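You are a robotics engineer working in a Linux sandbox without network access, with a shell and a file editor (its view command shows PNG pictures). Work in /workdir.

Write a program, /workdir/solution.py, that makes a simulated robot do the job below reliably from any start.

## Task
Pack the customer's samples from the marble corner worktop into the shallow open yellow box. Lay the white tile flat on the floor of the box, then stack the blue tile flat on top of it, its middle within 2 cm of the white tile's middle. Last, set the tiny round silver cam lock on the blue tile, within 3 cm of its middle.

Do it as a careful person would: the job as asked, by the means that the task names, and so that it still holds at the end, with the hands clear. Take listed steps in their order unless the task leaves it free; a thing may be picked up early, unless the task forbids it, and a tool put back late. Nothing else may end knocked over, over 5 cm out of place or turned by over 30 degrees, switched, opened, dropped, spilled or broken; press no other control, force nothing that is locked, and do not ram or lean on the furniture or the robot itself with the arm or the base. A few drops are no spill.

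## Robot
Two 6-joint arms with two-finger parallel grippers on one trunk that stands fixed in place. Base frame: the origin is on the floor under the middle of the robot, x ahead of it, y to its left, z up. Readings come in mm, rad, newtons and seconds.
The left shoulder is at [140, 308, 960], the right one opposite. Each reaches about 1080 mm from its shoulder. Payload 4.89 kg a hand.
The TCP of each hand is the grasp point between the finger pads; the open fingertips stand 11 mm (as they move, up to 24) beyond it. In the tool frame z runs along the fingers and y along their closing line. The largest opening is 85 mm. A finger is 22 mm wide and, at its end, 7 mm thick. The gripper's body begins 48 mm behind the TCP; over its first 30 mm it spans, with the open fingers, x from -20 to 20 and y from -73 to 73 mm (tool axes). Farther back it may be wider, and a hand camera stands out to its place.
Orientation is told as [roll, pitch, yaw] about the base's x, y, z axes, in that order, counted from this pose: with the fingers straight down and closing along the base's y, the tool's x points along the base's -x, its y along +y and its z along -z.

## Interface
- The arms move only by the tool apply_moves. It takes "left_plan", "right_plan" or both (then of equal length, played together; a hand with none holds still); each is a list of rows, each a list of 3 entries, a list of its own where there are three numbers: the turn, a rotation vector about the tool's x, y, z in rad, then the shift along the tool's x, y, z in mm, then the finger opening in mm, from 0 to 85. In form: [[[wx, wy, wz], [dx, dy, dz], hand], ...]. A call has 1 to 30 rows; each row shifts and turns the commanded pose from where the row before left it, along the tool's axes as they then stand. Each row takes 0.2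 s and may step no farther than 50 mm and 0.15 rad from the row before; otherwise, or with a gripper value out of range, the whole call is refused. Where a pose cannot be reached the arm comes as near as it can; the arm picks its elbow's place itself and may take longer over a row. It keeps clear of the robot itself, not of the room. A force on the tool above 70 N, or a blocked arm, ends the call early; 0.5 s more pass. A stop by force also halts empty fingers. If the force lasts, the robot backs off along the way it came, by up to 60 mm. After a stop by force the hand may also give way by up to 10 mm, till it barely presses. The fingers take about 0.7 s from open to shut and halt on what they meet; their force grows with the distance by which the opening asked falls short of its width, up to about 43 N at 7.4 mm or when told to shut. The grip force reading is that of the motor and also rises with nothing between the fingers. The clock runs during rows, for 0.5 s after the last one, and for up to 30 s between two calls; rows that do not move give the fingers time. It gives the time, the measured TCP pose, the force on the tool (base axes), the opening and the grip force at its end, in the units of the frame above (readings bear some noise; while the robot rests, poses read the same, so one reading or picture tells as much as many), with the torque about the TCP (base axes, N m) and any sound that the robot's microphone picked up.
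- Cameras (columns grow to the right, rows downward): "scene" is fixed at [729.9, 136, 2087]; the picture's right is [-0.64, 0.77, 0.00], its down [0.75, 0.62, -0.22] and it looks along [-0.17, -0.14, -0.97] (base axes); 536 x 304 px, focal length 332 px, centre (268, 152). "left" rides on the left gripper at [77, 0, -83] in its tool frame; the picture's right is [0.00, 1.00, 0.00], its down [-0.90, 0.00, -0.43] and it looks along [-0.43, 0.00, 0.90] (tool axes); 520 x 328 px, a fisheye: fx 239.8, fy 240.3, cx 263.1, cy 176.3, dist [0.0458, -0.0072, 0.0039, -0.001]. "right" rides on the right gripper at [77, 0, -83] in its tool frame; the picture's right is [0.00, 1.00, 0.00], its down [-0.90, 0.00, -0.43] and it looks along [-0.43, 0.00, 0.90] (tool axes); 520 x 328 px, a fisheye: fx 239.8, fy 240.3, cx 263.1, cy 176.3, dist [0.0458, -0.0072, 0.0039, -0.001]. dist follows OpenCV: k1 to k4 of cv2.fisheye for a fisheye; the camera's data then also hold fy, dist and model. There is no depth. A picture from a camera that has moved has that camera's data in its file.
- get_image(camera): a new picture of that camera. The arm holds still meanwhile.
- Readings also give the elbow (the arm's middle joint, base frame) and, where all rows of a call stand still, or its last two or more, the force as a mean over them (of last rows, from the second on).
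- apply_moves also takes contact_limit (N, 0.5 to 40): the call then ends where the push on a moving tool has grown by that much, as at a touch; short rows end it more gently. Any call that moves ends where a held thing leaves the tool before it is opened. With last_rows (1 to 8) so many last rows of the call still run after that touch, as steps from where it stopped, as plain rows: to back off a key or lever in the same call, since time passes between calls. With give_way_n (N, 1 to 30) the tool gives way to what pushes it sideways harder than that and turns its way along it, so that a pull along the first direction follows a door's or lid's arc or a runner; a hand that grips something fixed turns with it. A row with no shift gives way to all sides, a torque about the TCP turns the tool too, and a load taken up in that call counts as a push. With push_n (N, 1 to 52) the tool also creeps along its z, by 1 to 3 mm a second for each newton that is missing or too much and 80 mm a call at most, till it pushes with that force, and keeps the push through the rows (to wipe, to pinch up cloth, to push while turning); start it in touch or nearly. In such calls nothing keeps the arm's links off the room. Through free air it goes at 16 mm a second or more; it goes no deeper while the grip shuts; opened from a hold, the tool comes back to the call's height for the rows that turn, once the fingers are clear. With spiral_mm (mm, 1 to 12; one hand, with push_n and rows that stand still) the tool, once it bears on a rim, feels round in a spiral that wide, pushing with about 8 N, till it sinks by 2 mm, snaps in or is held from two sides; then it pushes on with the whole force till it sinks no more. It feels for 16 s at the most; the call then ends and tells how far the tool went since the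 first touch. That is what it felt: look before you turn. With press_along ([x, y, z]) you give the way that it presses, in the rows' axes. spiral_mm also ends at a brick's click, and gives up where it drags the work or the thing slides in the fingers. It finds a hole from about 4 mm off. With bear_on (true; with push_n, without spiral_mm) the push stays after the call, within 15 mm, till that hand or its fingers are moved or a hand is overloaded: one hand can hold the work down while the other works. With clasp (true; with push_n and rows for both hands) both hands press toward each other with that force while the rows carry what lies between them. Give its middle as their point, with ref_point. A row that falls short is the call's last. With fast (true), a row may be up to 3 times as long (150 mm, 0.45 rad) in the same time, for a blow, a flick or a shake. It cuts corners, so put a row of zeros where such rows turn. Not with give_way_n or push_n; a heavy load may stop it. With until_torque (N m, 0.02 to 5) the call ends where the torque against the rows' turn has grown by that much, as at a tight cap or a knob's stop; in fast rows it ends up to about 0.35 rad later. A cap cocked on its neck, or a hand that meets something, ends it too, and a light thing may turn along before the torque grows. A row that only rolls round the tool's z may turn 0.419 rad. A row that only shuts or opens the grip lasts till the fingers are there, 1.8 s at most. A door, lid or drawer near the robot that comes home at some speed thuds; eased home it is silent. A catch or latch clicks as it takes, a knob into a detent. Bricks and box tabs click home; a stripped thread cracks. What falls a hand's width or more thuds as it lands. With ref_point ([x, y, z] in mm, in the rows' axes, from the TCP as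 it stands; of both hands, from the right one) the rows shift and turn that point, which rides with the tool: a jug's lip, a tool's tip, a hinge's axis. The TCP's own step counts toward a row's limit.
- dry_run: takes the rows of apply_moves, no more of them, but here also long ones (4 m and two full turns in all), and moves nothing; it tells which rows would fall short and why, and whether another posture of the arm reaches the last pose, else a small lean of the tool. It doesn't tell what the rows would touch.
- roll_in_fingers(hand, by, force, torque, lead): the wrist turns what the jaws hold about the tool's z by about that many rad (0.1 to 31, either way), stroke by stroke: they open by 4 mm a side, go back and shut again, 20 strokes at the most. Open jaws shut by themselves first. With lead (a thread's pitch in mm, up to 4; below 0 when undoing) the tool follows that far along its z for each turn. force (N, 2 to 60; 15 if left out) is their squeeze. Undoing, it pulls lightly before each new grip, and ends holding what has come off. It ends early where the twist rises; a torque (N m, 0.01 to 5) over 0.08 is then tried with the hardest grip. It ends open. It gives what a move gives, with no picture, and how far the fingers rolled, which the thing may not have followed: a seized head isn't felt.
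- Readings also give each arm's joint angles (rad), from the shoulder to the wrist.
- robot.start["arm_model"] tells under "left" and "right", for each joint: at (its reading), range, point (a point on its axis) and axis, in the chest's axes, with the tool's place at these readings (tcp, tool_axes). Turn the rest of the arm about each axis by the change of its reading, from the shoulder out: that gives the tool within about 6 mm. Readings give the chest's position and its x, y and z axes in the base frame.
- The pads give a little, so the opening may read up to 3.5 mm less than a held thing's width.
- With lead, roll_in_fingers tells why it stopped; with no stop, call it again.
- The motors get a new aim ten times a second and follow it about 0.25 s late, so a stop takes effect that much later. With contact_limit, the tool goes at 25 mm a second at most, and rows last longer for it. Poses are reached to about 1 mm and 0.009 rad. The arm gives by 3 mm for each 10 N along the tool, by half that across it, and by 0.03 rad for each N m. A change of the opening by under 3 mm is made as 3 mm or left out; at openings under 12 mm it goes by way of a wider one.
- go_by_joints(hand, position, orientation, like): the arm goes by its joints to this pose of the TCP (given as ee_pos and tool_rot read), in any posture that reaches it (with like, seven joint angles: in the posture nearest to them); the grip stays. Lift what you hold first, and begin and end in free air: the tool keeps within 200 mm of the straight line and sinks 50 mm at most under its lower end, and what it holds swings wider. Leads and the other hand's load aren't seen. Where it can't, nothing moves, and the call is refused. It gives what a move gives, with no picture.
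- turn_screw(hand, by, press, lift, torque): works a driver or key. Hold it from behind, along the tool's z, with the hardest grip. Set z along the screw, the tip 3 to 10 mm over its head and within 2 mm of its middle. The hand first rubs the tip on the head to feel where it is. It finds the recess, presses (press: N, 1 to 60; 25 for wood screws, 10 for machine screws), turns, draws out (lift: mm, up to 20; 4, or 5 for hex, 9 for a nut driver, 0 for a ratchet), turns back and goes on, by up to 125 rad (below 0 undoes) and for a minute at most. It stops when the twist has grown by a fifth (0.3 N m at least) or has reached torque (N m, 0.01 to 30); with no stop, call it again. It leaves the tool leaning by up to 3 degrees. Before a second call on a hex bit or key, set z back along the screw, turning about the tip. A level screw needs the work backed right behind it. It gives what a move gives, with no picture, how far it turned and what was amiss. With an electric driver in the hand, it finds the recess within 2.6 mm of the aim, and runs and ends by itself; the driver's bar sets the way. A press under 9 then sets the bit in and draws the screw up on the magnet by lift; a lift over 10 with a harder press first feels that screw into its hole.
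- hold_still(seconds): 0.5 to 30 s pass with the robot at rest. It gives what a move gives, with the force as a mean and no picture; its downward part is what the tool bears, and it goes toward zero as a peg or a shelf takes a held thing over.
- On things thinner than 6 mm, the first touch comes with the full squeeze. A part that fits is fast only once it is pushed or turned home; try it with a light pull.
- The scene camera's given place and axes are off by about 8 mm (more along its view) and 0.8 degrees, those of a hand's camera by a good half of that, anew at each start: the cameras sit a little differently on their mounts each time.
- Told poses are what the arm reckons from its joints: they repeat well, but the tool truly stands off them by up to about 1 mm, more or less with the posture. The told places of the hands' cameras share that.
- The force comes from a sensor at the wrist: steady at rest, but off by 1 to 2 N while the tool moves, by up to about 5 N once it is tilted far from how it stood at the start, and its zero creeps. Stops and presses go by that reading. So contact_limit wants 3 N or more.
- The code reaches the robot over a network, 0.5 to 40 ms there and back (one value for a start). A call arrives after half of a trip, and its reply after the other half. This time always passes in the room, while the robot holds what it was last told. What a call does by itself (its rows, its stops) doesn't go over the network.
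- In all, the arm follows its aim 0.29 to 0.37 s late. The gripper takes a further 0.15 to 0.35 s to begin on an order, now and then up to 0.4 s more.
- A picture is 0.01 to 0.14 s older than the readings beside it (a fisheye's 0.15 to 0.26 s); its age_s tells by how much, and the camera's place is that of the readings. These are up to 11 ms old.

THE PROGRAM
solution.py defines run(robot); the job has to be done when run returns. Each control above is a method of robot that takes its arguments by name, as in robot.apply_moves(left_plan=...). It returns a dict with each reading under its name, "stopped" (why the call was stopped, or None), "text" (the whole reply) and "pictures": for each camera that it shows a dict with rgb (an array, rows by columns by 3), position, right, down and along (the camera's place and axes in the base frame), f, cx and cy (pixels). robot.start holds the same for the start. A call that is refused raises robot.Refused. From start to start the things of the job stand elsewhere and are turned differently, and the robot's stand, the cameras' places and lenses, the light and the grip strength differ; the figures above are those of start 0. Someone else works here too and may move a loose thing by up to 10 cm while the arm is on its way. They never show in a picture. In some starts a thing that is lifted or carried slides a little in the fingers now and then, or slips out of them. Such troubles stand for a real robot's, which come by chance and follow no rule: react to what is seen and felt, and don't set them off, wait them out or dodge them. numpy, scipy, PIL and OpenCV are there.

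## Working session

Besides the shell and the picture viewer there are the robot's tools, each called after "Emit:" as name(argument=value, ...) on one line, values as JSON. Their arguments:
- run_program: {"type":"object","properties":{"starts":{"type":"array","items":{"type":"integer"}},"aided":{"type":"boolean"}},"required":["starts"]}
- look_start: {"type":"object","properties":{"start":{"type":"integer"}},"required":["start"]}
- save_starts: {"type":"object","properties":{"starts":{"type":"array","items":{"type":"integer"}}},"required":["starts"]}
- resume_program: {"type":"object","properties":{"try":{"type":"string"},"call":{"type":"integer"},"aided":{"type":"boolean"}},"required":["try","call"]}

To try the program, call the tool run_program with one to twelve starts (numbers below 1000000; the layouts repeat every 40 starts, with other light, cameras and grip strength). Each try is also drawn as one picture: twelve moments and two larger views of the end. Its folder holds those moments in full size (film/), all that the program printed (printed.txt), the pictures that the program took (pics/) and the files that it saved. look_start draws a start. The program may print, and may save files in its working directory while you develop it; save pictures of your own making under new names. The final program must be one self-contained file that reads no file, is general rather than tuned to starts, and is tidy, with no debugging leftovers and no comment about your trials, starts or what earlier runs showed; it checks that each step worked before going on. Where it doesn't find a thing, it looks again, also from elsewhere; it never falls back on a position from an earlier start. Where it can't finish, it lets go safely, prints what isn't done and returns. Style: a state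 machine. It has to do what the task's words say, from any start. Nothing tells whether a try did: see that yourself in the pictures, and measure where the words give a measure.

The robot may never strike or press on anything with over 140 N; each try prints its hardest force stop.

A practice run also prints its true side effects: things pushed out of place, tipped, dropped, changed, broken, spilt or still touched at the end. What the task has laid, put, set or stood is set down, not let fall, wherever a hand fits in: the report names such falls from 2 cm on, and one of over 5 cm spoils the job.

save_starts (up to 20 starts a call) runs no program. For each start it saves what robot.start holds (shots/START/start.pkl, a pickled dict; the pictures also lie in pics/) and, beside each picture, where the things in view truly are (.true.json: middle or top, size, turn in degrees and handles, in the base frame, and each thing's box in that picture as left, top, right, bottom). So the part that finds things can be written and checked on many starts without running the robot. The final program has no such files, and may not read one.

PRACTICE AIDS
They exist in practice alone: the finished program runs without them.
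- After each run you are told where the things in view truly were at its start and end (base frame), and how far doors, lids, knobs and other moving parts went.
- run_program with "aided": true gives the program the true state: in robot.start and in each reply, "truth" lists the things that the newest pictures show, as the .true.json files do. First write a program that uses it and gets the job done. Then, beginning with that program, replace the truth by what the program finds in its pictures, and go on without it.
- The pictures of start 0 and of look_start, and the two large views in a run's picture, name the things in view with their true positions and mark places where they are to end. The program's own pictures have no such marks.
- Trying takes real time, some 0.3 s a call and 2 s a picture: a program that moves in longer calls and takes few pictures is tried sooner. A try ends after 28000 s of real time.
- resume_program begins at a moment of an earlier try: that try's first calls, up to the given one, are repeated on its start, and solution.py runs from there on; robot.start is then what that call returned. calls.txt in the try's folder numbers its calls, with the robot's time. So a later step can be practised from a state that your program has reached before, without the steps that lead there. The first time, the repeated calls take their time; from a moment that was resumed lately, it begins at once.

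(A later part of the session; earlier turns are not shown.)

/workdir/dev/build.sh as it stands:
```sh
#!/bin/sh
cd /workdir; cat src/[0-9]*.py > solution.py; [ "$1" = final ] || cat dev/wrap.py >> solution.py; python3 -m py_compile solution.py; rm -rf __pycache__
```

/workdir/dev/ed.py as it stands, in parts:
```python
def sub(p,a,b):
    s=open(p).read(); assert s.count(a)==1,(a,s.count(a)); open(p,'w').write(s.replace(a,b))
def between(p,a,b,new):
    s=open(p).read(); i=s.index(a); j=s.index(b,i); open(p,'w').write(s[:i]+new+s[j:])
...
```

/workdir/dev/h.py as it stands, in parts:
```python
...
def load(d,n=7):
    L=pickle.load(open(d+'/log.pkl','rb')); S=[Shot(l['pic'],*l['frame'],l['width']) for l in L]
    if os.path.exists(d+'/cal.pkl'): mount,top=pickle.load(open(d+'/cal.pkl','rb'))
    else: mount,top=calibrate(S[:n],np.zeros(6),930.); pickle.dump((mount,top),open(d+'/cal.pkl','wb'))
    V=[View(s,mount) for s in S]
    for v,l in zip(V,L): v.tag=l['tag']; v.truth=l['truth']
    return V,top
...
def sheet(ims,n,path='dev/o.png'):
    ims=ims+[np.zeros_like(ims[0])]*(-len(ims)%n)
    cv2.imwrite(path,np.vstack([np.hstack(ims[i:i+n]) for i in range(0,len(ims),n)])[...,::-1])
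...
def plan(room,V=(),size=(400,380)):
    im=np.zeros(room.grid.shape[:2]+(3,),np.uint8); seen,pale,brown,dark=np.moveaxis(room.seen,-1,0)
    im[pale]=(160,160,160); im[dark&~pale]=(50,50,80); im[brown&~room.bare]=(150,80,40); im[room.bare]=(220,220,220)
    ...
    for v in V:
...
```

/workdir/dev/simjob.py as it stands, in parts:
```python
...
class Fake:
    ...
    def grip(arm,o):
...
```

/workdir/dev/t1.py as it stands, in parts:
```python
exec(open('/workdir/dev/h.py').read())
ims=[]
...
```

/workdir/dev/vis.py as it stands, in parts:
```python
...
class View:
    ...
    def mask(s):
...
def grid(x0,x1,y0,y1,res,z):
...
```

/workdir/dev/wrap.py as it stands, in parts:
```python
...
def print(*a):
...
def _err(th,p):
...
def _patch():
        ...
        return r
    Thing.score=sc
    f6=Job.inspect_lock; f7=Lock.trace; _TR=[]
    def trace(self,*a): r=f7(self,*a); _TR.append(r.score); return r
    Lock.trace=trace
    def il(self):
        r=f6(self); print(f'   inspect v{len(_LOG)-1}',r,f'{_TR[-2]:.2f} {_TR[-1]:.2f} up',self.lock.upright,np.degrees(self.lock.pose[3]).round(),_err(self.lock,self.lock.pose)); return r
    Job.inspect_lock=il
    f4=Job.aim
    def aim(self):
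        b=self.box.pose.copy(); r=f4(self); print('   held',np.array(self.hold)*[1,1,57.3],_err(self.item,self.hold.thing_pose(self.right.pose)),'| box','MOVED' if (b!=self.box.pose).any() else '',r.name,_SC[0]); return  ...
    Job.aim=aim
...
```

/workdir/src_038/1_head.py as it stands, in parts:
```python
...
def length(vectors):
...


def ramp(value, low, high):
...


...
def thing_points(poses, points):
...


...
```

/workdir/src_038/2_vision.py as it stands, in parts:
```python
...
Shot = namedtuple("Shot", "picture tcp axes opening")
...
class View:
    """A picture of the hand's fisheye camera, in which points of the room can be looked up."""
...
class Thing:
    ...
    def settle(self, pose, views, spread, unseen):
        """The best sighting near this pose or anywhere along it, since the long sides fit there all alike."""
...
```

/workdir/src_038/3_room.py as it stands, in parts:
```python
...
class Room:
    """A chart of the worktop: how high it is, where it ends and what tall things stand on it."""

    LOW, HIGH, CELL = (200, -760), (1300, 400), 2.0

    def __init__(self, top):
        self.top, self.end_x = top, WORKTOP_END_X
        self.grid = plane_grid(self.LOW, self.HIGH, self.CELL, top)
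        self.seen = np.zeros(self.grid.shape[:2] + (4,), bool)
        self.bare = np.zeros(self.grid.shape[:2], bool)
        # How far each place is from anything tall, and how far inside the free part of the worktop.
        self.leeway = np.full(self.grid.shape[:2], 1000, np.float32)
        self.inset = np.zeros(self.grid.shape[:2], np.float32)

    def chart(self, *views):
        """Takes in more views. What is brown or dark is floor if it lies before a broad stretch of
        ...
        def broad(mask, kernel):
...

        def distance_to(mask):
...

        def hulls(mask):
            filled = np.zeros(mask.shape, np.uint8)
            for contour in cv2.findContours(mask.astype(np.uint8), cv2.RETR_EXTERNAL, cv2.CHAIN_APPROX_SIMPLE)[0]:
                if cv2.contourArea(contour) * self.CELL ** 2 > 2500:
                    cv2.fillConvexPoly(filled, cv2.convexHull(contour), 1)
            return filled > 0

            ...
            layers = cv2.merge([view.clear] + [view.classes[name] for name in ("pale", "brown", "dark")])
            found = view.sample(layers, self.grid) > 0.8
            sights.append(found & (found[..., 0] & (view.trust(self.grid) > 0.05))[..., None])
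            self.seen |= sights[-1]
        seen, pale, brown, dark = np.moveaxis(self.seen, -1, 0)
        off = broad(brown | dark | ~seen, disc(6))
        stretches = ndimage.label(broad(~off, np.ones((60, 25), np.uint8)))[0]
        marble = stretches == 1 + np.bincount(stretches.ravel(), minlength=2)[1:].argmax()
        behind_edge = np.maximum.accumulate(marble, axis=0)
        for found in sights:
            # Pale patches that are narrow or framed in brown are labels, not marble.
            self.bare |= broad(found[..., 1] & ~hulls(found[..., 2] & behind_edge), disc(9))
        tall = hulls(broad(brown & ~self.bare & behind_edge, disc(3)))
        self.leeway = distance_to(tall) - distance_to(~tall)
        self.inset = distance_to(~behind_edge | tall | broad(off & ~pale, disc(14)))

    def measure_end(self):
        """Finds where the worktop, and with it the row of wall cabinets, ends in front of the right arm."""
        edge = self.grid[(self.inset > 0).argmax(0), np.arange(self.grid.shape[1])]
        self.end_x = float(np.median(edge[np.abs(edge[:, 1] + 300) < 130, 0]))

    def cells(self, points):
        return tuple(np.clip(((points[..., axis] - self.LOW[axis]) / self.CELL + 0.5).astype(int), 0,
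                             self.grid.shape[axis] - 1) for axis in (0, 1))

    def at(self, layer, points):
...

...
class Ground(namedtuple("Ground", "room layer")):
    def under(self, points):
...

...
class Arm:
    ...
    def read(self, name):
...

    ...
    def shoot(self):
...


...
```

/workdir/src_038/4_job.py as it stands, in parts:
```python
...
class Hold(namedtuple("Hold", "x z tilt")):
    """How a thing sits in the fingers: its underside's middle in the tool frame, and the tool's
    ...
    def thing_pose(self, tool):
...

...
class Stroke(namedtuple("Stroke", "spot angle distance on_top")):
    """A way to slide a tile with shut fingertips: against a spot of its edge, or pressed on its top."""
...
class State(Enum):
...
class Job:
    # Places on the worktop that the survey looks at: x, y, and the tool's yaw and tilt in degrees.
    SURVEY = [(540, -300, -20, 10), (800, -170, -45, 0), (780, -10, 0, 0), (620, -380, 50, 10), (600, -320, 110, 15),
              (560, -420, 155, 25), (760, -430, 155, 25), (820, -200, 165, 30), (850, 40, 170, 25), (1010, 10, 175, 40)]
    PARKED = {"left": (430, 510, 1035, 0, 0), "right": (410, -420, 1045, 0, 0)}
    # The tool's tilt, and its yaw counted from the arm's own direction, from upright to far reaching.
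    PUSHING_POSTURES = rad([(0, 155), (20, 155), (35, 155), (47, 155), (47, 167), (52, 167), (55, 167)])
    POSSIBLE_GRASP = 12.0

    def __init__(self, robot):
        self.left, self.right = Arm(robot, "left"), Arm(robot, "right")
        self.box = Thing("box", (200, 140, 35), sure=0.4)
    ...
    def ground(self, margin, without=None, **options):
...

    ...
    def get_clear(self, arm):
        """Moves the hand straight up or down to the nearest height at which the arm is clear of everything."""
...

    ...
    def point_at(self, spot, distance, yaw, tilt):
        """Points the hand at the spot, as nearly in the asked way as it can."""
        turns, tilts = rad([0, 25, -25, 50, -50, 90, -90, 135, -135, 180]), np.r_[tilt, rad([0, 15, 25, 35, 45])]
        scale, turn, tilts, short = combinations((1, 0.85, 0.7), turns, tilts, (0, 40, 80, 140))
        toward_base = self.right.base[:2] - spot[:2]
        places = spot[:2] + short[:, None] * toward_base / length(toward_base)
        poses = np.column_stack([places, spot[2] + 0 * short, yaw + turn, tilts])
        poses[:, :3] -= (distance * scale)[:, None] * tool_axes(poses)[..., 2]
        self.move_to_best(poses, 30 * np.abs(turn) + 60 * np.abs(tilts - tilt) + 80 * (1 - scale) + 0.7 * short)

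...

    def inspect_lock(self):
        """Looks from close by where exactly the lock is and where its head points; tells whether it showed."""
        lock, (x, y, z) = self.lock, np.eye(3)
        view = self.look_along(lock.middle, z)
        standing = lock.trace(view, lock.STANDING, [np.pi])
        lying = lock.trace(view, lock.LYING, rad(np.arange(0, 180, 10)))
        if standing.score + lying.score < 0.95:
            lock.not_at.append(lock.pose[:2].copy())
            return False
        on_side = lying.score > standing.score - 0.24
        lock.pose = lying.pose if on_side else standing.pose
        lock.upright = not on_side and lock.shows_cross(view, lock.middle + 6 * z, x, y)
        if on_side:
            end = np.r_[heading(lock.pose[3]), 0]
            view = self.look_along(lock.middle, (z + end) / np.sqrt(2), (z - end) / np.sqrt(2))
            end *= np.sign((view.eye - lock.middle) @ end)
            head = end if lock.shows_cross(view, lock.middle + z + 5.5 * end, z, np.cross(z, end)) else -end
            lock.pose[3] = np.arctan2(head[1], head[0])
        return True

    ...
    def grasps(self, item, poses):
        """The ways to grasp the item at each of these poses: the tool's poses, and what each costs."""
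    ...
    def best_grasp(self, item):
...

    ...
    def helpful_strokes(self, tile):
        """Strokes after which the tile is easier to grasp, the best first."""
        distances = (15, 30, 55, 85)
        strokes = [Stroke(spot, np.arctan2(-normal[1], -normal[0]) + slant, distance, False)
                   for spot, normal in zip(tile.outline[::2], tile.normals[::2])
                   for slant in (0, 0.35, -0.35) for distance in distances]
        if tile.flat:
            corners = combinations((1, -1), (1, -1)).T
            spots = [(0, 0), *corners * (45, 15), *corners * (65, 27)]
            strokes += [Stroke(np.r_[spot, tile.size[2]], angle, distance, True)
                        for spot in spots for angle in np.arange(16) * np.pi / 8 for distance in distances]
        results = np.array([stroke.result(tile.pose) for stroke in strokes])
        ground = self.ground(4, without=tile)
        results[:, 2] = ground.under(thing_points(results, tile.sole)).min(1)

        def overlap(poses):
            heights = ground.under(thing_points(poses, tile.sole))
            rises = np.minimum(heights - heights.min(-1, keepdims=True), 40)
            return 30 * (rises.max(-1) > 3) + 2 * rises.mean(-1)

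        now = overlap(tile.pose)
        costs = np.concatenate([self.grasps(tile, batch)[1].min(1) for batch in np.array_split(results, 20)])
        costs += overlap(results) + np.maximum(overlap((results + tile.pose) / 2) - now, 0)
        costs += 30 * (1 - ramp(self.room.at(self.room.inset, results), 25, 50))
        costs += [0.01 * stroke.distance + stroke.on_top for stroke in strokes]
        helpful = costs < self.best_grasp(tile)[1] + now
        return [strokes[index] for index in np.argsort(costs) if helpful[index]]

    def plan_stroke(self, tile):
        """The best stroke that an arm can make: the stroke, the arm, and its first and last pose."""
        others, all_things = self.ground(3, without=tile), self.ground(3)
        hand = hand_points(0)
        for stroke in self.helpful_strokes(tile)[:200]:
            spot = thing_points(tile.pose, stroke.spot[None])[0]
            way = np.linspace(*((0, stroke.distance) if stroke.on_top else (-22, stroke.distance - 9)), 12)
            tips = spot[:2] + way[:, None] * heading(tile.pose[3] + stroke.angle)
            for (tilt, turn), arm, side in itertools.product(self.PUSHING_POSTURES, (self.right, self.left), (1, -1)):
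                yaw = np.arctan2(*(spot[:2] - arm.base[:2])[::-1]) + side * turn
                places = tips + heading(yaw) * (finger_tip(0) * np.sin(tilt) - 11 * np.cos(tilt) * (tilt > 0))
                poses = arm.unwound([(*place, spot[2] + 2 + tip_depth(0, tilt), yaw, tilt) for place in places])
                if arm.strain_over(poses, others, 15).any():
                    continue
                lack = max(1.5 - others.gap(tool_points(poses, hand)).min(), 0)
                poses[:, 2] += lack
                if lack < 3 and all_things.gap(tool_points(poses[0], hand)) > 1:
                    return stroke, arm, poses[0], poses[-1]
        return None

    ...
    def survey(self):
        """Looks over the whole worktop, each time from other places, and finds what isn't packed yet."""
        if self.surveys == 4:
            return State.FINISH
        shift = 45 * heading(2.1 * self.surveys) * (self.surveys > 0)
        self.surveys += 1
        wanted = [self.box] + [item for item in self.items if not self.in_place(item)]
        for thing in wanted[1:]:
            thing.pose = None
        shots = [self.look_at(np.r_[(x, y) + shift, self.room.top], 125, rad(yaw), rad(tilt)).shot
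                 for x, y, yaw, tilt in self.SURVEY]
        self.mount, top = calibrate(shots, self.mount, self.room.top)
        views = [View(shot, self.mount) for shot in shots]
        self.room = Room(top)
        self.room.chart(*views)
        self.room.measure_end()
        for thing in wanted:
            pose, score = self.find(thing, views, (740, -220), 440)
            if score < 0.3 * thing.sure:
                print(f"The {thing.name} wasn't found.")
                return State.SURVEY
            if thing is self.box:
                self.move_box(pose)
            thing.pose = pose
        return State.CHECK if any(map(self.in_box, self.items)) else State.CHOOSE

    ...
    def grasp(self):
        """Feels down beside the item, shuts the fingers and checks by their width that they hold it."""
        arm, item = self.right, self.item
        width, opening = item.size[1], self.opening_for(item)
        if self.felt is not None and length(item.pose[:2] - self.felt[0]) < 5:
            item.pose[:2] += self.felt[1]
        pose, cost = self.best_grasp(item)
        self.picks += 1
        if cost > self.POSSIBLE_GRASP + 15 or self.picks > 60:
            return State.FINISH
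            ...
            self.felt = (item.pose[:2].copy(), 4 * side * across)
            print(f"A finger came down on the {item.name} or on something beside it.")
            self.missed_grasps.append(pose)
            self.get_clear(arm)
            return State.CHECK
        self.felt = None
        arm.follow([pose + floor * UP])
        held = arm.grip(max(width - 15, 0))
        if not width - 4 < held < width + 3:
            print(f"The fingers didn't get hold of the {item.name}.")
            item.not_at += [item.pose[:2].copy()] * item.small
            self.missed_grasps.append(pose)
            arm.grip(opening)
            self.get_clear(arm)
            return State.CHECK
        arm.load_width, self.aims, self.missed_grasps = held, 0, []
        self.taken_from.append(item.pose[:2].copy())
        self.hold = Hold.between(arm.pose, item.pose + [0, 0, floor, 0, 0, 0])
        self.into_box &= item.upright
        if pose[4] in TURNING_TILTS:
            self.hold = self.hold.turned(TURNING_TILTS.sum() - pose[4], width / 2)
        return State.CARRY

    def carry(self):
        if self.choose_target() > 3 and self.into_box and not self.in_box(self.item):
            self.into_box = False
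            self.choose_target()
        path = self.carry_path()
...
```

View /workdir/dev/o.png

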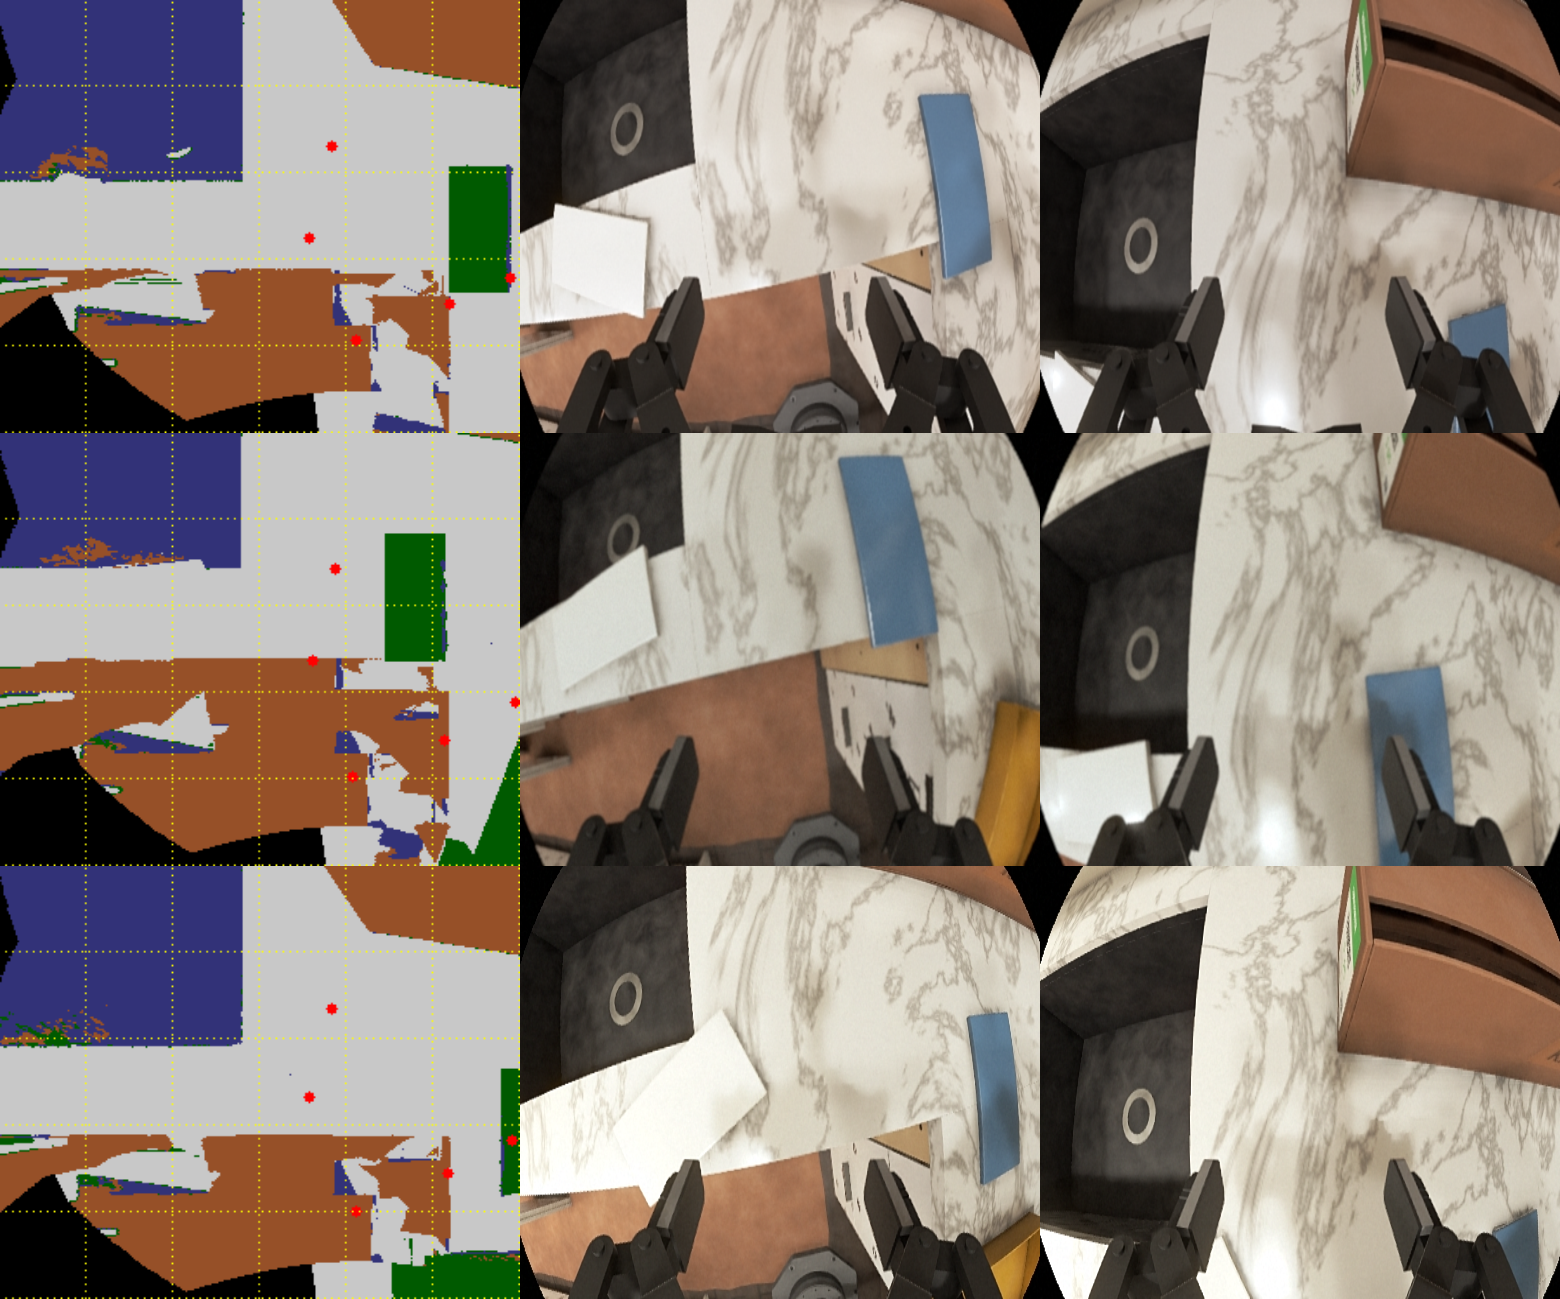

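```bash
cd /workdir && cat dev/ed.py; cat dev/simjob.py; cat dev/simpush.py | head -40
```

```text
def sub(p,a,b):
    s=open(p).read(); assert s.count(a)==1,(a,s.count(a)); open(p,'w').write(s.replace(a,b))
def between(p,a,b,new):
    s=open(p).read(); i=s.index(a); j=s.index(b,i); open(p,'w').write(s[:i]+new+s[j:])
H='src/1_head.py'; V='src/2_vision.py'; R='src/3_room.py'; J='src/4_job.py'; W='dev/wrap.py'
"""offline kinematic run of the state machine with perfect perception: python3 dev/simjob.py first last"""
exec(open('dev/h.py').read())
import multiprocessing as mp, copy, builtins, traceback
cv2.setNumThreads(1)
RUNS=sorted(d for d in glob.glob('runs/02[6-9]*')+glob.glob('runs/03[0-9]*') if os.path.exists(d+'/cal.pkl') and os.path.getsize(d+'/log.pkl')>8e6)
if os.environ.get('CLEAR'): RUNS=[d for d in RUNS if int(d.split('start')[1])%40 in (3,5,7,15,18)]
def chart(d):
    f=d+'/room.pkl'
    if not os.path.exists(f):
        V,top=load(d); r=Room(top); r.chart(*V[:10]); r.measure_end(); T={}
        for v in V[:10]: T.update({k:tr(v,k) for k in v.truth})
        pickle.dump((r.top,r.end_x,r.leeway,r.inset,T),open(f,'wb'))
    top,end,lee,ins,T=pickle.load(open(f,'rb')); r=Room(top); r.end_x,r.leeway,r.inset=end,lee,ins
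    return r,T
START=pickle.load(open('shots/0/start.pkl','rb'))
class Fake:
    Refused=KeyError
    def __init__(s): s.start=START; s.state={k:v for k,v in START.items() if k!='pictures'}; s.state['stopped']=None
def put(arm,p):
    arm.reading=dict(arm.reading); arm.reading[arm.side+'_ee_pos']=np.array(p[:3]); arm.reading[arm.side+'_tool_rot']=[0,p[4],p[3]]
def episode(seed,verbose=False):
    global print
    rng=np.random.default_rng(seed); d=RUNS[seed%len(RUNS)]; room,T=chart(d); log=[]
    print=lambda *a: log.append(' '.join(map(str,a)))
    job=Job(Fake()); job.room=room; th=dict(box=job.box,white=job.white,blue=job.blue,lock=job.lock)
    for k in th: th[k].pose=T[k].copy(); th[k].pose[2]=room.top
    def free(t,p):
        s=thing_points(p,t.sole)
        return job.ground(3,without=t,open_box=False,clutter=0).gap(s)>-1 and room.at(room.leeway,s).min()>3 and room.at(room.inset,p)>(40 if t is job.box else 15) and p[1]>-600 and p[0]>room.end_x+25
    for k in rng.choice(['box','white','blue','lock'],rng.integers(1,3),replace=False):
        for _ in range(50):
            p=th[k].pose+np.r_[rng.uniform(20,100)*heading(rng.uniform(0,7)),0,rng.normal(0,.1),0,0]
            if free(th[k],p): th[k].pose=p; break
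    desc=' '.join(f'{k}{(t.pose[[0,1,3]]*[1,1,57.3]).round()}' for k,t in th.items()); slips=[rng.integers(0,4)]; worst=[0,'']; near=[99,'']; state=['']
    def follow(arm,path,step=40.,turn=.12,**g):
        P=resample([arm.pose,*path],8,.05); gr=job.ground(0,without=job.item,clutter=0); gr=Ground(room,np.where(room.leeway<0,room.top+150,gr.layer))
        bad=arm.trouble(P,gr,arm.opening if not arm.load_width else arm.load_width)-(0 if not g and state[0]!='grasp' else 10)
        cl=arm.clearance(P,Ground(room,0*gr.layer))
        if cl.min()<near[0] and state[0]!='prepare': near[:]=cl.min(),f'{state[0]} {job.item and job.item.name} {arm.side} {(P[cl.argmin()]*[1,1,1,57.3,57.3]).round()} at {cl.argmin()}/{len(P)}'
        if bad.max()>worst[0] and state[0]!='prepare': worst[:]=bad.max(),f'{state[0]} {job.item and job.item.name} {arm.side} {(P[bad.argmax()]*[1,1,1,57.3,57.3]).round()} strain {arm.strain(P[bad.argmax()],gr):.0f}'
        if state[0]=='carry' and slips[0] and len(P)>8 and rng.random()<.6:
            p=P[rng.integers(len(P))]; q=job.hold.thing_pose(p); s=thing_points(q*[1,1,1,1,0,0],job.item.sole)
            if np.ptp(job.ground(1,without=job.item,clutter=0).under(s))<1:
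                slips[0]-=1; put(arm,p); arm.load_width=None; job.lock.upright=not(job.item.small and rng.random()<.5); raise Slipped
        put(arm,P[-1]); return False
    def feel(arm,p):
        up={'grasp':2.,'set_down':6.5,'push':7.}.get(state[0],5.)
        if state[0]=='grasp': w,o=job.item.size[1],job.opening_for(job.item); up=3.3
        follow(arm,[p+up*UP],contact=1); return True
    def grip(arm,o):
        arm.opening=float(o); w=job.item.size[1] if job.item is not None and arm is job.right and state[0]=='grasp' and o<job.item.size[1] else o
        arm.reading=dict(arm.reading); arm.reading[arm.side+'_width']=w; return w
    for arm in(job.left,job.right):
        arm.follow=follow.__get__(arm); arm.feel_down=feel.__get__(arm); arm.grip=grip.__get__(arm)
    def survey():
        for x,y,yaw,tilt in job.SURVEY[0 if os.environ.get('CLEAR') else -2:]: job.point_at(np.r_[x,y,room.top],125,rad(yaw),rad(tilt))
        return State.CHOOSE
    def pin(t,views=()):
        if not views: job.look_closely(t,0)
        if rng.random()<.3: job.look_closely(t,rad(70)*rng.choice([1,-1]))
        if t is job.lock: job.look_along(t.middle,UP[:3])
        return True
    go=job.let_go
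    def let_go():
        turned=job.item.small and job.right.load_width and state[0]=='set_down' and job.hold.tilt in TURNING_TILTS
        go(); job.lock.upright|=bool(turned)
    job.survey=survey; job.pin_down=pin; job.look=lambda:None; job.aim=lambda:State.SET_DOWN; job.let_go=let_go
    for st in State:
        def mk(f,n):
            def g():
                state[0]=n; verbose and builtins.print(n,job.item and (job.item.name,job.item.pose[:4]),job.into_box,log[-1:]); return f()
            return g
        setattr(job,st.name.lower(),mk(getattr(job,st.name.lower()),st.name.lower()))
    try: job.run()
    except Exception: log.append(traceback.format_exc()[-500:])
    ok=log[-1].startswith('Both'); odd=sorted({l for l in log if 'slipped' not in l and not l.startswith('Both')})
    if os.environ.get('CLEAR') and near[0]<float(os.environ['CLEAR']): builtins.print(seed,d[9:],room.end_x,f'near {near[0]:.1f}',near[1],flush=True)
    if not ok or odd or worst[0]>3 or job.picks>9 or job.pushes>4:
        builtins.print(seed,d[5:],'OK' if ok else 'FAIL',desc,'picks',job.picks,'pushes',job.pushes,odd,f'worst {worst[0]:.0f}',worst[1] if worst[0]>3 else '',flush=True)
    return ok
if __name__=='__main__':
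    if len(sys.argv)==2: episode(int(sys.argv[1]),True)
    else:
        for d in RUNS: chart(d)
        with mp.Pool(2) as p: r=p.map(episode,range(int(sys.argv[1]),int(sys.argv[2])),1)
        builtins.print(sum(r),'of',len(r))
exec(open('dev/h.py').read())
rng=np.random.default_rng(int(sys.argv[1]))
class R: Refused=KeyError; start=pickle.load(open('shots/0/start.pkl','rb'))
for d,s,box in (('runs/015_start19',100,(708,-257,-153)),('runs/015_start3',0,(448,-218,119)),('runs/015_start4',50,(622,-274,74))):
    V,top=load(d); job=Job(R); job.room=Room(top); job.room.chart(*V[:9]); job.room.measure_end()
    job.box.pose=np.r_[box[:2],top,rad(box[2]),0,0]
    n=0
    while n<int(sys.argv[2]):
        w=np.r_[rng.uniform(920,1090),rng.uniform(0,90),top,rng.uniform(0,np.pi),0,0]; b=np.r_[rng.uniform(760,900)+s,rng.uniform(-200,-10),top,0,0,0]
        if n==0 and s==100: w[[0,1,3]]=1034,38,rad(85); b[:2]=861,-15
        if n==1 and s==100: w[[0,1,3]]=1090,25,rad(89); b[:2]=861,-15
        job.white.pose=None; job.blue.pose=b
        if job.ground(5,without=job.blue).gap(thing_points(b,job.blue.sole))<-1 or job.ground(8).gap(thing_points(w,job.white.sole))<-1: continue
        n+=1; job.white.pose=w; out=[]; t0=time.time()
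        for k in range(7):
            c=job.best_grasp(job.white)[1]; out.append(f'{c:.0f}')
            if c<=job.POSSIBLE_GRASP: break
            p=job.plan_stroke(job.white)
            if p is None: out.append('NONE at '+str((job.white.pose[[0,1,3]]*[1,1,57.3]).round())); break
            st=p[0]._replace(distance=p[0].distance*rng.uniform(.8,1.05)); job.white.pose=st.result(job.white.pose)+np.r_[rng.normal(0,3,2),0,rng.normal(0,.06),0,0]
            out.append(p[1].side[0]+('T' if st.on_top else 'e')+str(p[0].distance)+('!' if job.ground(0,without=job.white).gap(thing_points(job.white.pose,job.white.sole))<-1 else ''))
        print(s,(w[[0,1,3]]*[1,1,57.3]).round(),b[:2].round(),' '.join(out),f'{time.time()-t0:.0f}s')
```

```bash
cd /workdir && cat > dev/e1.py <<'E'
exec(open('dev/ed.py').read())
sub(R,'LOW, HIGH, CELL = (200, -760), (1300, 400), 2.0','LOW, HIGH, CELL = (200, -760), (1300, 520), 2.0')
sub(R,'''        self.bare = np.zeros(self.grid.shape[:2], bool)
''','''        self.bare = np.zeros(self.grid.shape[:2], bool)
        self.aisle = np.zeros(self.grid.shape[:2], bool)
''')
sub(R,'''        def hulls(mask):''','''        def last_to_the_right(mask):
            return np.maximum.accumulate(np.where(mask, np.arange(mask.shape[1]), -1), axis=1)

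        def hulls(mask):''')
sub(R,'''        behind_edge = np.maximum.accumulate(marble, axis=0)
''','''        behind_edge = np.maximum.accumulate(marble, axis=0)
        # In front of the sink, the marble goes on to the left as a narrow strip.
        strip = broad((last_to_the_right(marble) > last_to_the_right(off)) & ~marble, np.ones((31, 75), np.uint8))
''')
sub(R,'''distance_to(~behind_edge | tall |''','''distance_to(~(behind_edge | strip) | self.aisle | tall |''')
between(R,'    def measure_end(self):','    def cells(','''    def measure_edges(self):
        """Finds where the worktop, and with it the row of wall cabinets, ends in front of the right arm, and
        the corner between its two runs, where pale cabinet fronts could be taken for marble."""
        x, y, free = self.grid[:, 0, 0], self.grid[0, :, 1], self.inset > 0
        fronts, sides = x[free.argmax(0)], y[-1 - free[:, ::-1].argmax(1)]
        self.end_x = float(np.median(fronts[np.abs(y + 300) < 130]))
        corner_x = np.quantile(fronts[np.abs(y - 170) < 170], 0.7)
        near_run = (x > self.end_x) & (x < corner_x)
        if near_run.any():
            self.aisle = (x[:, None] < corner_x) & (y > np.quantile(sides[near_run], 0.3))
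            self.chart()

''')
sub(J,'self.room.measure_end()','self.room.measure_edges()')
E
python dev/e1.py; sed -i 's/measure_end/measure_edges/' dev/*.py; cat > dev/t2.py <<'E'
exec(open('/workdir/dev/h.py').read())
import multiprocessing as mp
cv2.setNumThreads(1)
def one(d):
    L=pickle.load(open(d+'/log.pkl','rb'))[:10]; mount,top=pickle.load(open(d+'/cal.pkl','rb'))
    V=[View(Shot(l['pic'],*l['frame'],l['width']),mount) for l in L]
    r=Room(top); r.chart(*V); r.measure_edges()
    x,y=r.grid[:,0,0],r.grid[0,:,1]
    col=lambda yy:(r.inset[:,int((yy+760)/2)]>0)&(x<1050)
    w=[(int(x[col(yy)].min()),int(x[col(yy)].max()-x[col(yy)].min())) if col(yy).any() else None for yy in(200,300)]
    im=plan(r,size=(256,220)); cv2.putText(im,d[5:],(2,215),0,.4,(255,255,0))
    return f"{d[5:]} {int(d.split('start')[1])%40} end {r.end_x} corner {x[r.aisle.any(1)].max()} {y[r.aisle.any(0)].min()} {w}",im
if __name__=='__main__':
    D=sorted(d for d in glob.glob('runs/03[3-8]*')+glob.glob('runs/041*') if os.path.exists(d+'/cal.pkl') and os.path.getsize(d+'/log.pkl')>5e6)
    D=sorted(D,key=lambda d:int(d.split('start')[1])%40)
    with mp.Pool(2) as p: r=p.map(one,D)
    for s,_ in r: print(s)
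    sheet([im for _,im in r][-24:],6)
E
python dev/t2.py
```

```text
033_start120 0 end 462.0 corner 790.0 -114.0 [(792, 98), (792, 98)]
035_start160 0 end 464.0 corner 790.0 -118.0 [(792, 98), (792, 98)]
033_start121 1 end 380.0 corner 740.0 -118.0 [(742, 98), (742, 98)]
035_start161 1 end 384.0 corner 736.0 -118.0 [(738, 100), (738, 100)]
034_start122 2 end 510.0 corner 834.0 -118.0 [(836, 102), (836, 102)]
035_start162 2 end 512.0 corner 838.0 -118.0 [(840, 100), (840, 100)]
034_start123 3 end 364.0 corner 690.0 -70.0 [(692, 98), (698, 92)]
035_start163 3 end 364.0 corner 690.0 -94.0 [(692, 98), (712, 78)]
038_start203 3 end 360.0 corner 690.0 -86.0 [(692, 98), (708, 82)]
034_start124 4 end 410.0 corner 738.0 -118.0 [(740, 98), (740, 98)]
038_start164 4 end 412.0 corner 740.0 -116.0 [(742, 98), (742, 98)]
033_start85 5 end 360.0 corner 690.0 -116.0 [(692, 98), (698, 92)]
034_start125 5 end 360.0 corner 688.0 -116.0 [(690, 98), (704, 84)]
038_start165 5 end 360.0 corner 688.0 -118.0 [(690, 96), (710, 76)]
038_start205 5 end 362.0 corner 688.0 -116.0 [(690, 98), (698, 90)]
033_start46 6 end 462.0 corner 788.0 -114.0 [(790, 100), (790, 100)]
034_start126 6 end 462.0 corner 790.0 -116.0 [(792, 98), (792, 98)]
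033_start7 7 end 362.0 corner 688.0 -66.0 [(690, 100), (698, 92)]
034_start127 7 end 362.0 corner 688.0 -68.0 [(690, 100), (700, 90)]
038_start167 7 end 362.0 corner 688.0 -72.0 [(690, 100), (696, 94)]
038_start207 7 end 362.0 corner 688.0 -70.0 [(690, 100), (702, 88)]
034_start128 8 end 372.0 corner 740.0 -118.0 [(742, 98), (742, 98)]
038_start168 8 end 412.0 corner 740.0 -118.0 [(742, 98), (742, 98)]
034_start129 9 end 464.0 corner 788.0 -114.0 [(790, 100), (790, 100)]
034_start130 10 end 460.0 corner 788.0 -116.0 [(790, 98), (790, 98)]
033_start91 11 end 464.0 corner 790.0 -116.0 [(792, 100), (792, 100)]
035_start131 11 end 462.0 corner 790.0 -116.0 [(792, 98), (792, 98)]
033_start52 12 end 460.0 corner 788.0 -116.0 [(790, 98), (790, 98)]
035_start132 12 end 464.0 corner 790.0 -116.0 [(792, 98), (792, 98)]
035_start133 13 end 462.0 corner 790.0 -116.0 [(792, 96), (792, 96)]
035_start134 14 end 462.0 corner 790.0 -116.0 [(792, 98), (792, 98)]
035_start135 15 end 364.0 corner 692.0 -118.0 [(694, 96), (722, 68)]
038_start175 15 end 362.0 corner 690.0 -118.0 [(692, 98), (710, 80)]
038_start215 15 end 362.0 corner 690.0 -118.0 [(692, 98), (692, 98)]
035_start136 16 end 462.0 corner 790.0 -118.0 [(792, 98), (792, 98)]
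033_start17 17 end 462.0 corner 790.0 -118.0 [(792, 98), (792, 98)]
033_start97 17 end 462.0 corner 788.0 -116.0 [(790, 98), (790, 98)]
035_start137 17 end 460.0 corner 788.0 -116.0 [(790, 98), (790, 98)]
035_start138 18 end 362.0 corner 690.0 -116.0 [(692, 98), (706, 84)]
038_start138 18 end 362.0 corner 690.0 -116.0 [(692, 96), (700, 88)]
038_start178 18 end 358.0 corner 688.0 -116.0 [(690, 98), (700, 88)]
038_start218 18 end 362.0 corner 690.0 -118.0 [(692, 98), (698, 92)]
033_start19 19 end 460.0 corner 786.0 -114.0 [(788, 100), (788, 100)]
034_start139 19 end 460.0 corner 788.0 -114.0 [(790, 98), (790, 98)]
034_start59 19 end 464.0 corner 790.0 -116.0 [(792, 100), (792, 100)]
034_start99 19 end 460.0 corner 788.0 -116.0 [(790, 100), (790, 100)]
041_start20 20 end 460.0 corner 788.0 -118.0 [(790, 98), (790, 98)]
041_start22 22 end 362.0 corner 692.0 -118.0 [(694, 96), (702, 88)]
041_start25 25 end 512.0 corner 838.0 -114.0 [(840, 102), (840, 102)]
041_start27 27 end 462.0 corner 790.0 -28.0 [(792, 98), (792, 98)]
041_start29 29 end 412.0 corner 740.0 -116.0 [(742, 98), (742, 98)]
```

View /workdir/dev/o.png

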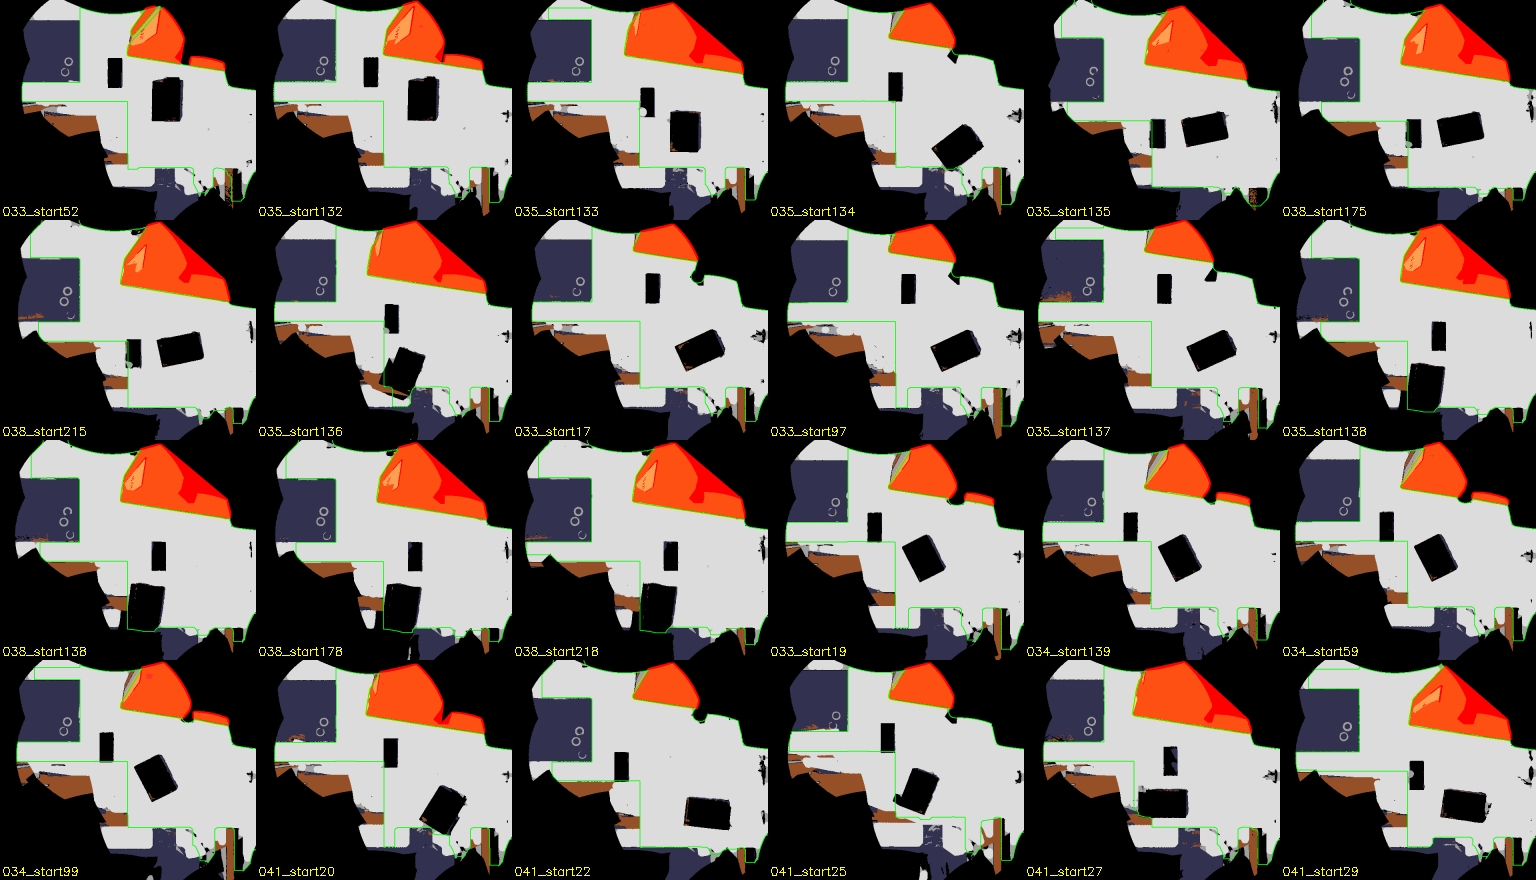

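```bash
cd /workdir && cat > dev/e2.py <<'E'
exec(open('dev/ed.py').read())
sub(R,'np.quantile(sides[near_run], 0.3)','np.quantile(sides[near_run], 0.1)')
sub(J,'''(820, -200, 165, 30), (850, 40, 170, 25), (1010, 10, 175, 40)]''','''(820, -200, 165, 30), (850, 40, 170, 25), (850, 250, 190, 40),
              (1010, 10, 175, 40)]''')
sub(J,'(740, -220), 440)','(740, -110), 550)')
sub(J,'(0, 40, 80, 140))','(0, 40, 80, 140, 200))')
between(J,'            strokes += [Stroke(np.r_[spot, tile.size[2]]','        results = np.array(','''            strokes += [Stroke(np.r_[spot, tile.size[2]], angle - tile.pose[3], distance, True)
                        for spot in spots for angle in np.arange(16) * np.pi / 8 for distance in distances]
''')
between(J,'        def overlap(poses):','        return [strokes[index]','''        def hazard(poses, stray):
            """What it costs to lie on something, or near an edge if the tile may stray this far."""
            heights = ground.under(thing_points(poses, tile.sole))
            rises = np.minimum(heights - heights.min(-1, keepdims=True), 40)
            near_edge = 1 - ramp(self.room.at(self.room.inset, poses) - stray, 15, 42)
            return 30 * (rises.max(-1) > 3) + 2 * rises.mean(-1) + 30 * near_edge

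        strays = np.array([0.08 * length(stroke.spot[:2]) if stroke.on_top else 15 for stroke in strokes])
        now = hazard(tile.pose, 0)
        costs = np.concatenate([self.grasps(tile, batch)[1].min(1) for batch in np.array_split(results, 20)])
        costs += hazard(results, strays) + np.maximum(hazard((results + tile.pose) / 2, 0) - now, 0)
        costs += [0.01 * stroke.distance + stroke.on_top for stroke in strokes]
        helpful = costs < self.best_grasp(tile)[1] + now
''')
sub(J,'''            for (tilt, turn), arm, side in''','''            # Pressed where it may overhang, the tile would tip.
            if stroke.on_top and stroke.spot[:2].any() and self.room.at(self.room.inset, tips).min() < 30:
                continue
            for (tilt, turn), arm, side in''')
sub(J,'''        """Feels down beside the item, shuts the fingers and checks by their width that they hold it."""''',
'''        """Feels down beside the item, shuts the fingers and checks that they hold it as planned."""''')
between(J,'        if not width - 4 < held < width + 3:','        self.taken_from.append(item.pose[:2].copy())','''        hold = Hold.between(arm.pose, item.pose + [0, 0, floor, 0, 0, 0])
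        if not (width - 4 < held < width + 3 and (item.small or self.shows_in_fingers(item, hold))):
            print(f"The fingers didn't get a proper hold of the {item.name}.")
            item.not_at += [item.pose[:2].copy()] * item.small
            self.missed_grasps.append(pose)
            arm.grip(opening)
            self.get_clear(arm)
            return State.CHECK
        arm.load_width, self.hold, self.aims, self.missed_grasps = held, hold, 0, []
''')
sub(J,'''        self.hold = Hold.between(arm.pose, item.pose + [0, 0, floor, 0, 0, 0])
        self.into_box &=''','''        self.into_box &=''')
sub(J,'''    def inspect_lock(self):''','''    def shows_in_fingers(self, tile, hold):
        """Looks whether the tile between the shut fingers lies as the hold has it, not farther along its length."""
        expected = hold.thing_pose(self.right.pose)
        pose, _ = tile.settle(expected, [View(self.right.shoot(), self.mount)], (2, 2, 0, 0.01, 0, 0), unseen=0)
        return length(pose[:2] - expected[:2]) < 15

    def inspect_lock(self):''')
sub(W,'''    f4=Job.aim''','''    f8=Job.shows_in_fingers
    def sif(self,tile,hold):
        r=f8(self,tile,hold); e=hold.thing_pose(self.right.pose); _LOG[-1]['hold']=tuple(hold); _LOG[-1]['expected']=e; _LOG[-1]['name']=tile.name
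        print(f'   fingers v{len(_LOG)-1}',r,_err(tile,e)); return r
    Job.shows_in_fingers=sif
    f4=Job.aim''')
E
python dev/e2.py && python dev/t2.py | awk '{print $1,$6,$7}' | tr '\n' ';'; sed -i 's/V\[:10\]/V[:11]/g' dev/simjob.py; dev/build.sh
```

```text
033_start120 790.0 -116.0;035_start160 790.0 -118.0;033_start121 740.0 -118.0;035_start161 736.0 -118.0;034_start122 834.0 -118.0;035_start162 838.0 -118.0;034_start123 690.0 -70.0;035_start163 690.0 -94.0;038_start203 690.0 -86.0;034_start124 738.0 -118.0;038_start164 740.0 -116.0;033_start85 690.0 -116.0;034_start125 688.0 -116.0;038_start165 688.0 -118.0;038_start205 688.0 -116.0;033_start46 788.0 -116.0;034_start126 790.0 -118.0;033_start7 688.0 -66.0;034_start127 688.0 -68.0;038_start167 688.0 -72.0;038_start207 688.0 -70.0;034_start128 740.0 -118.0;038_start168 740.0 -118.0;034_start129 788.0 -116.0;034_start130 788.0 -118.0;033_start91 790.0 -116.0;035_start131 790.0 -118.0;033_start52 788.0 -118.0;035_start132 790.0 -118.0;035_start133 790.0 -116.0;035_start134 790.0 -118.0;035_start135 692.0 -118.0;038_start175 690.0 -118.0;038_start215 690.0 -118.0;035_start136 790.0 -118.0;033_start17 790.0 -118.0;033_start97 788.0 -118.0;035_start137 788.0 -116.0;035_start138 690.0 -116.0;038_start138 690.0 -116.0;038_start178 688.0 -116.0;038_start218 690.0 -118.0;033_start19 786.0 -116.0;034_start139 788.0 -114.0;034_start59 790.0 -118.0;034_start99 788.0 -118.0;041_start20 788.0 -118.0;041_start22 692.0 -118.0;041_start25 838.0 -116.0;041_start27 790.0 -118.0;041_start29 740.0 -116.0;
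```

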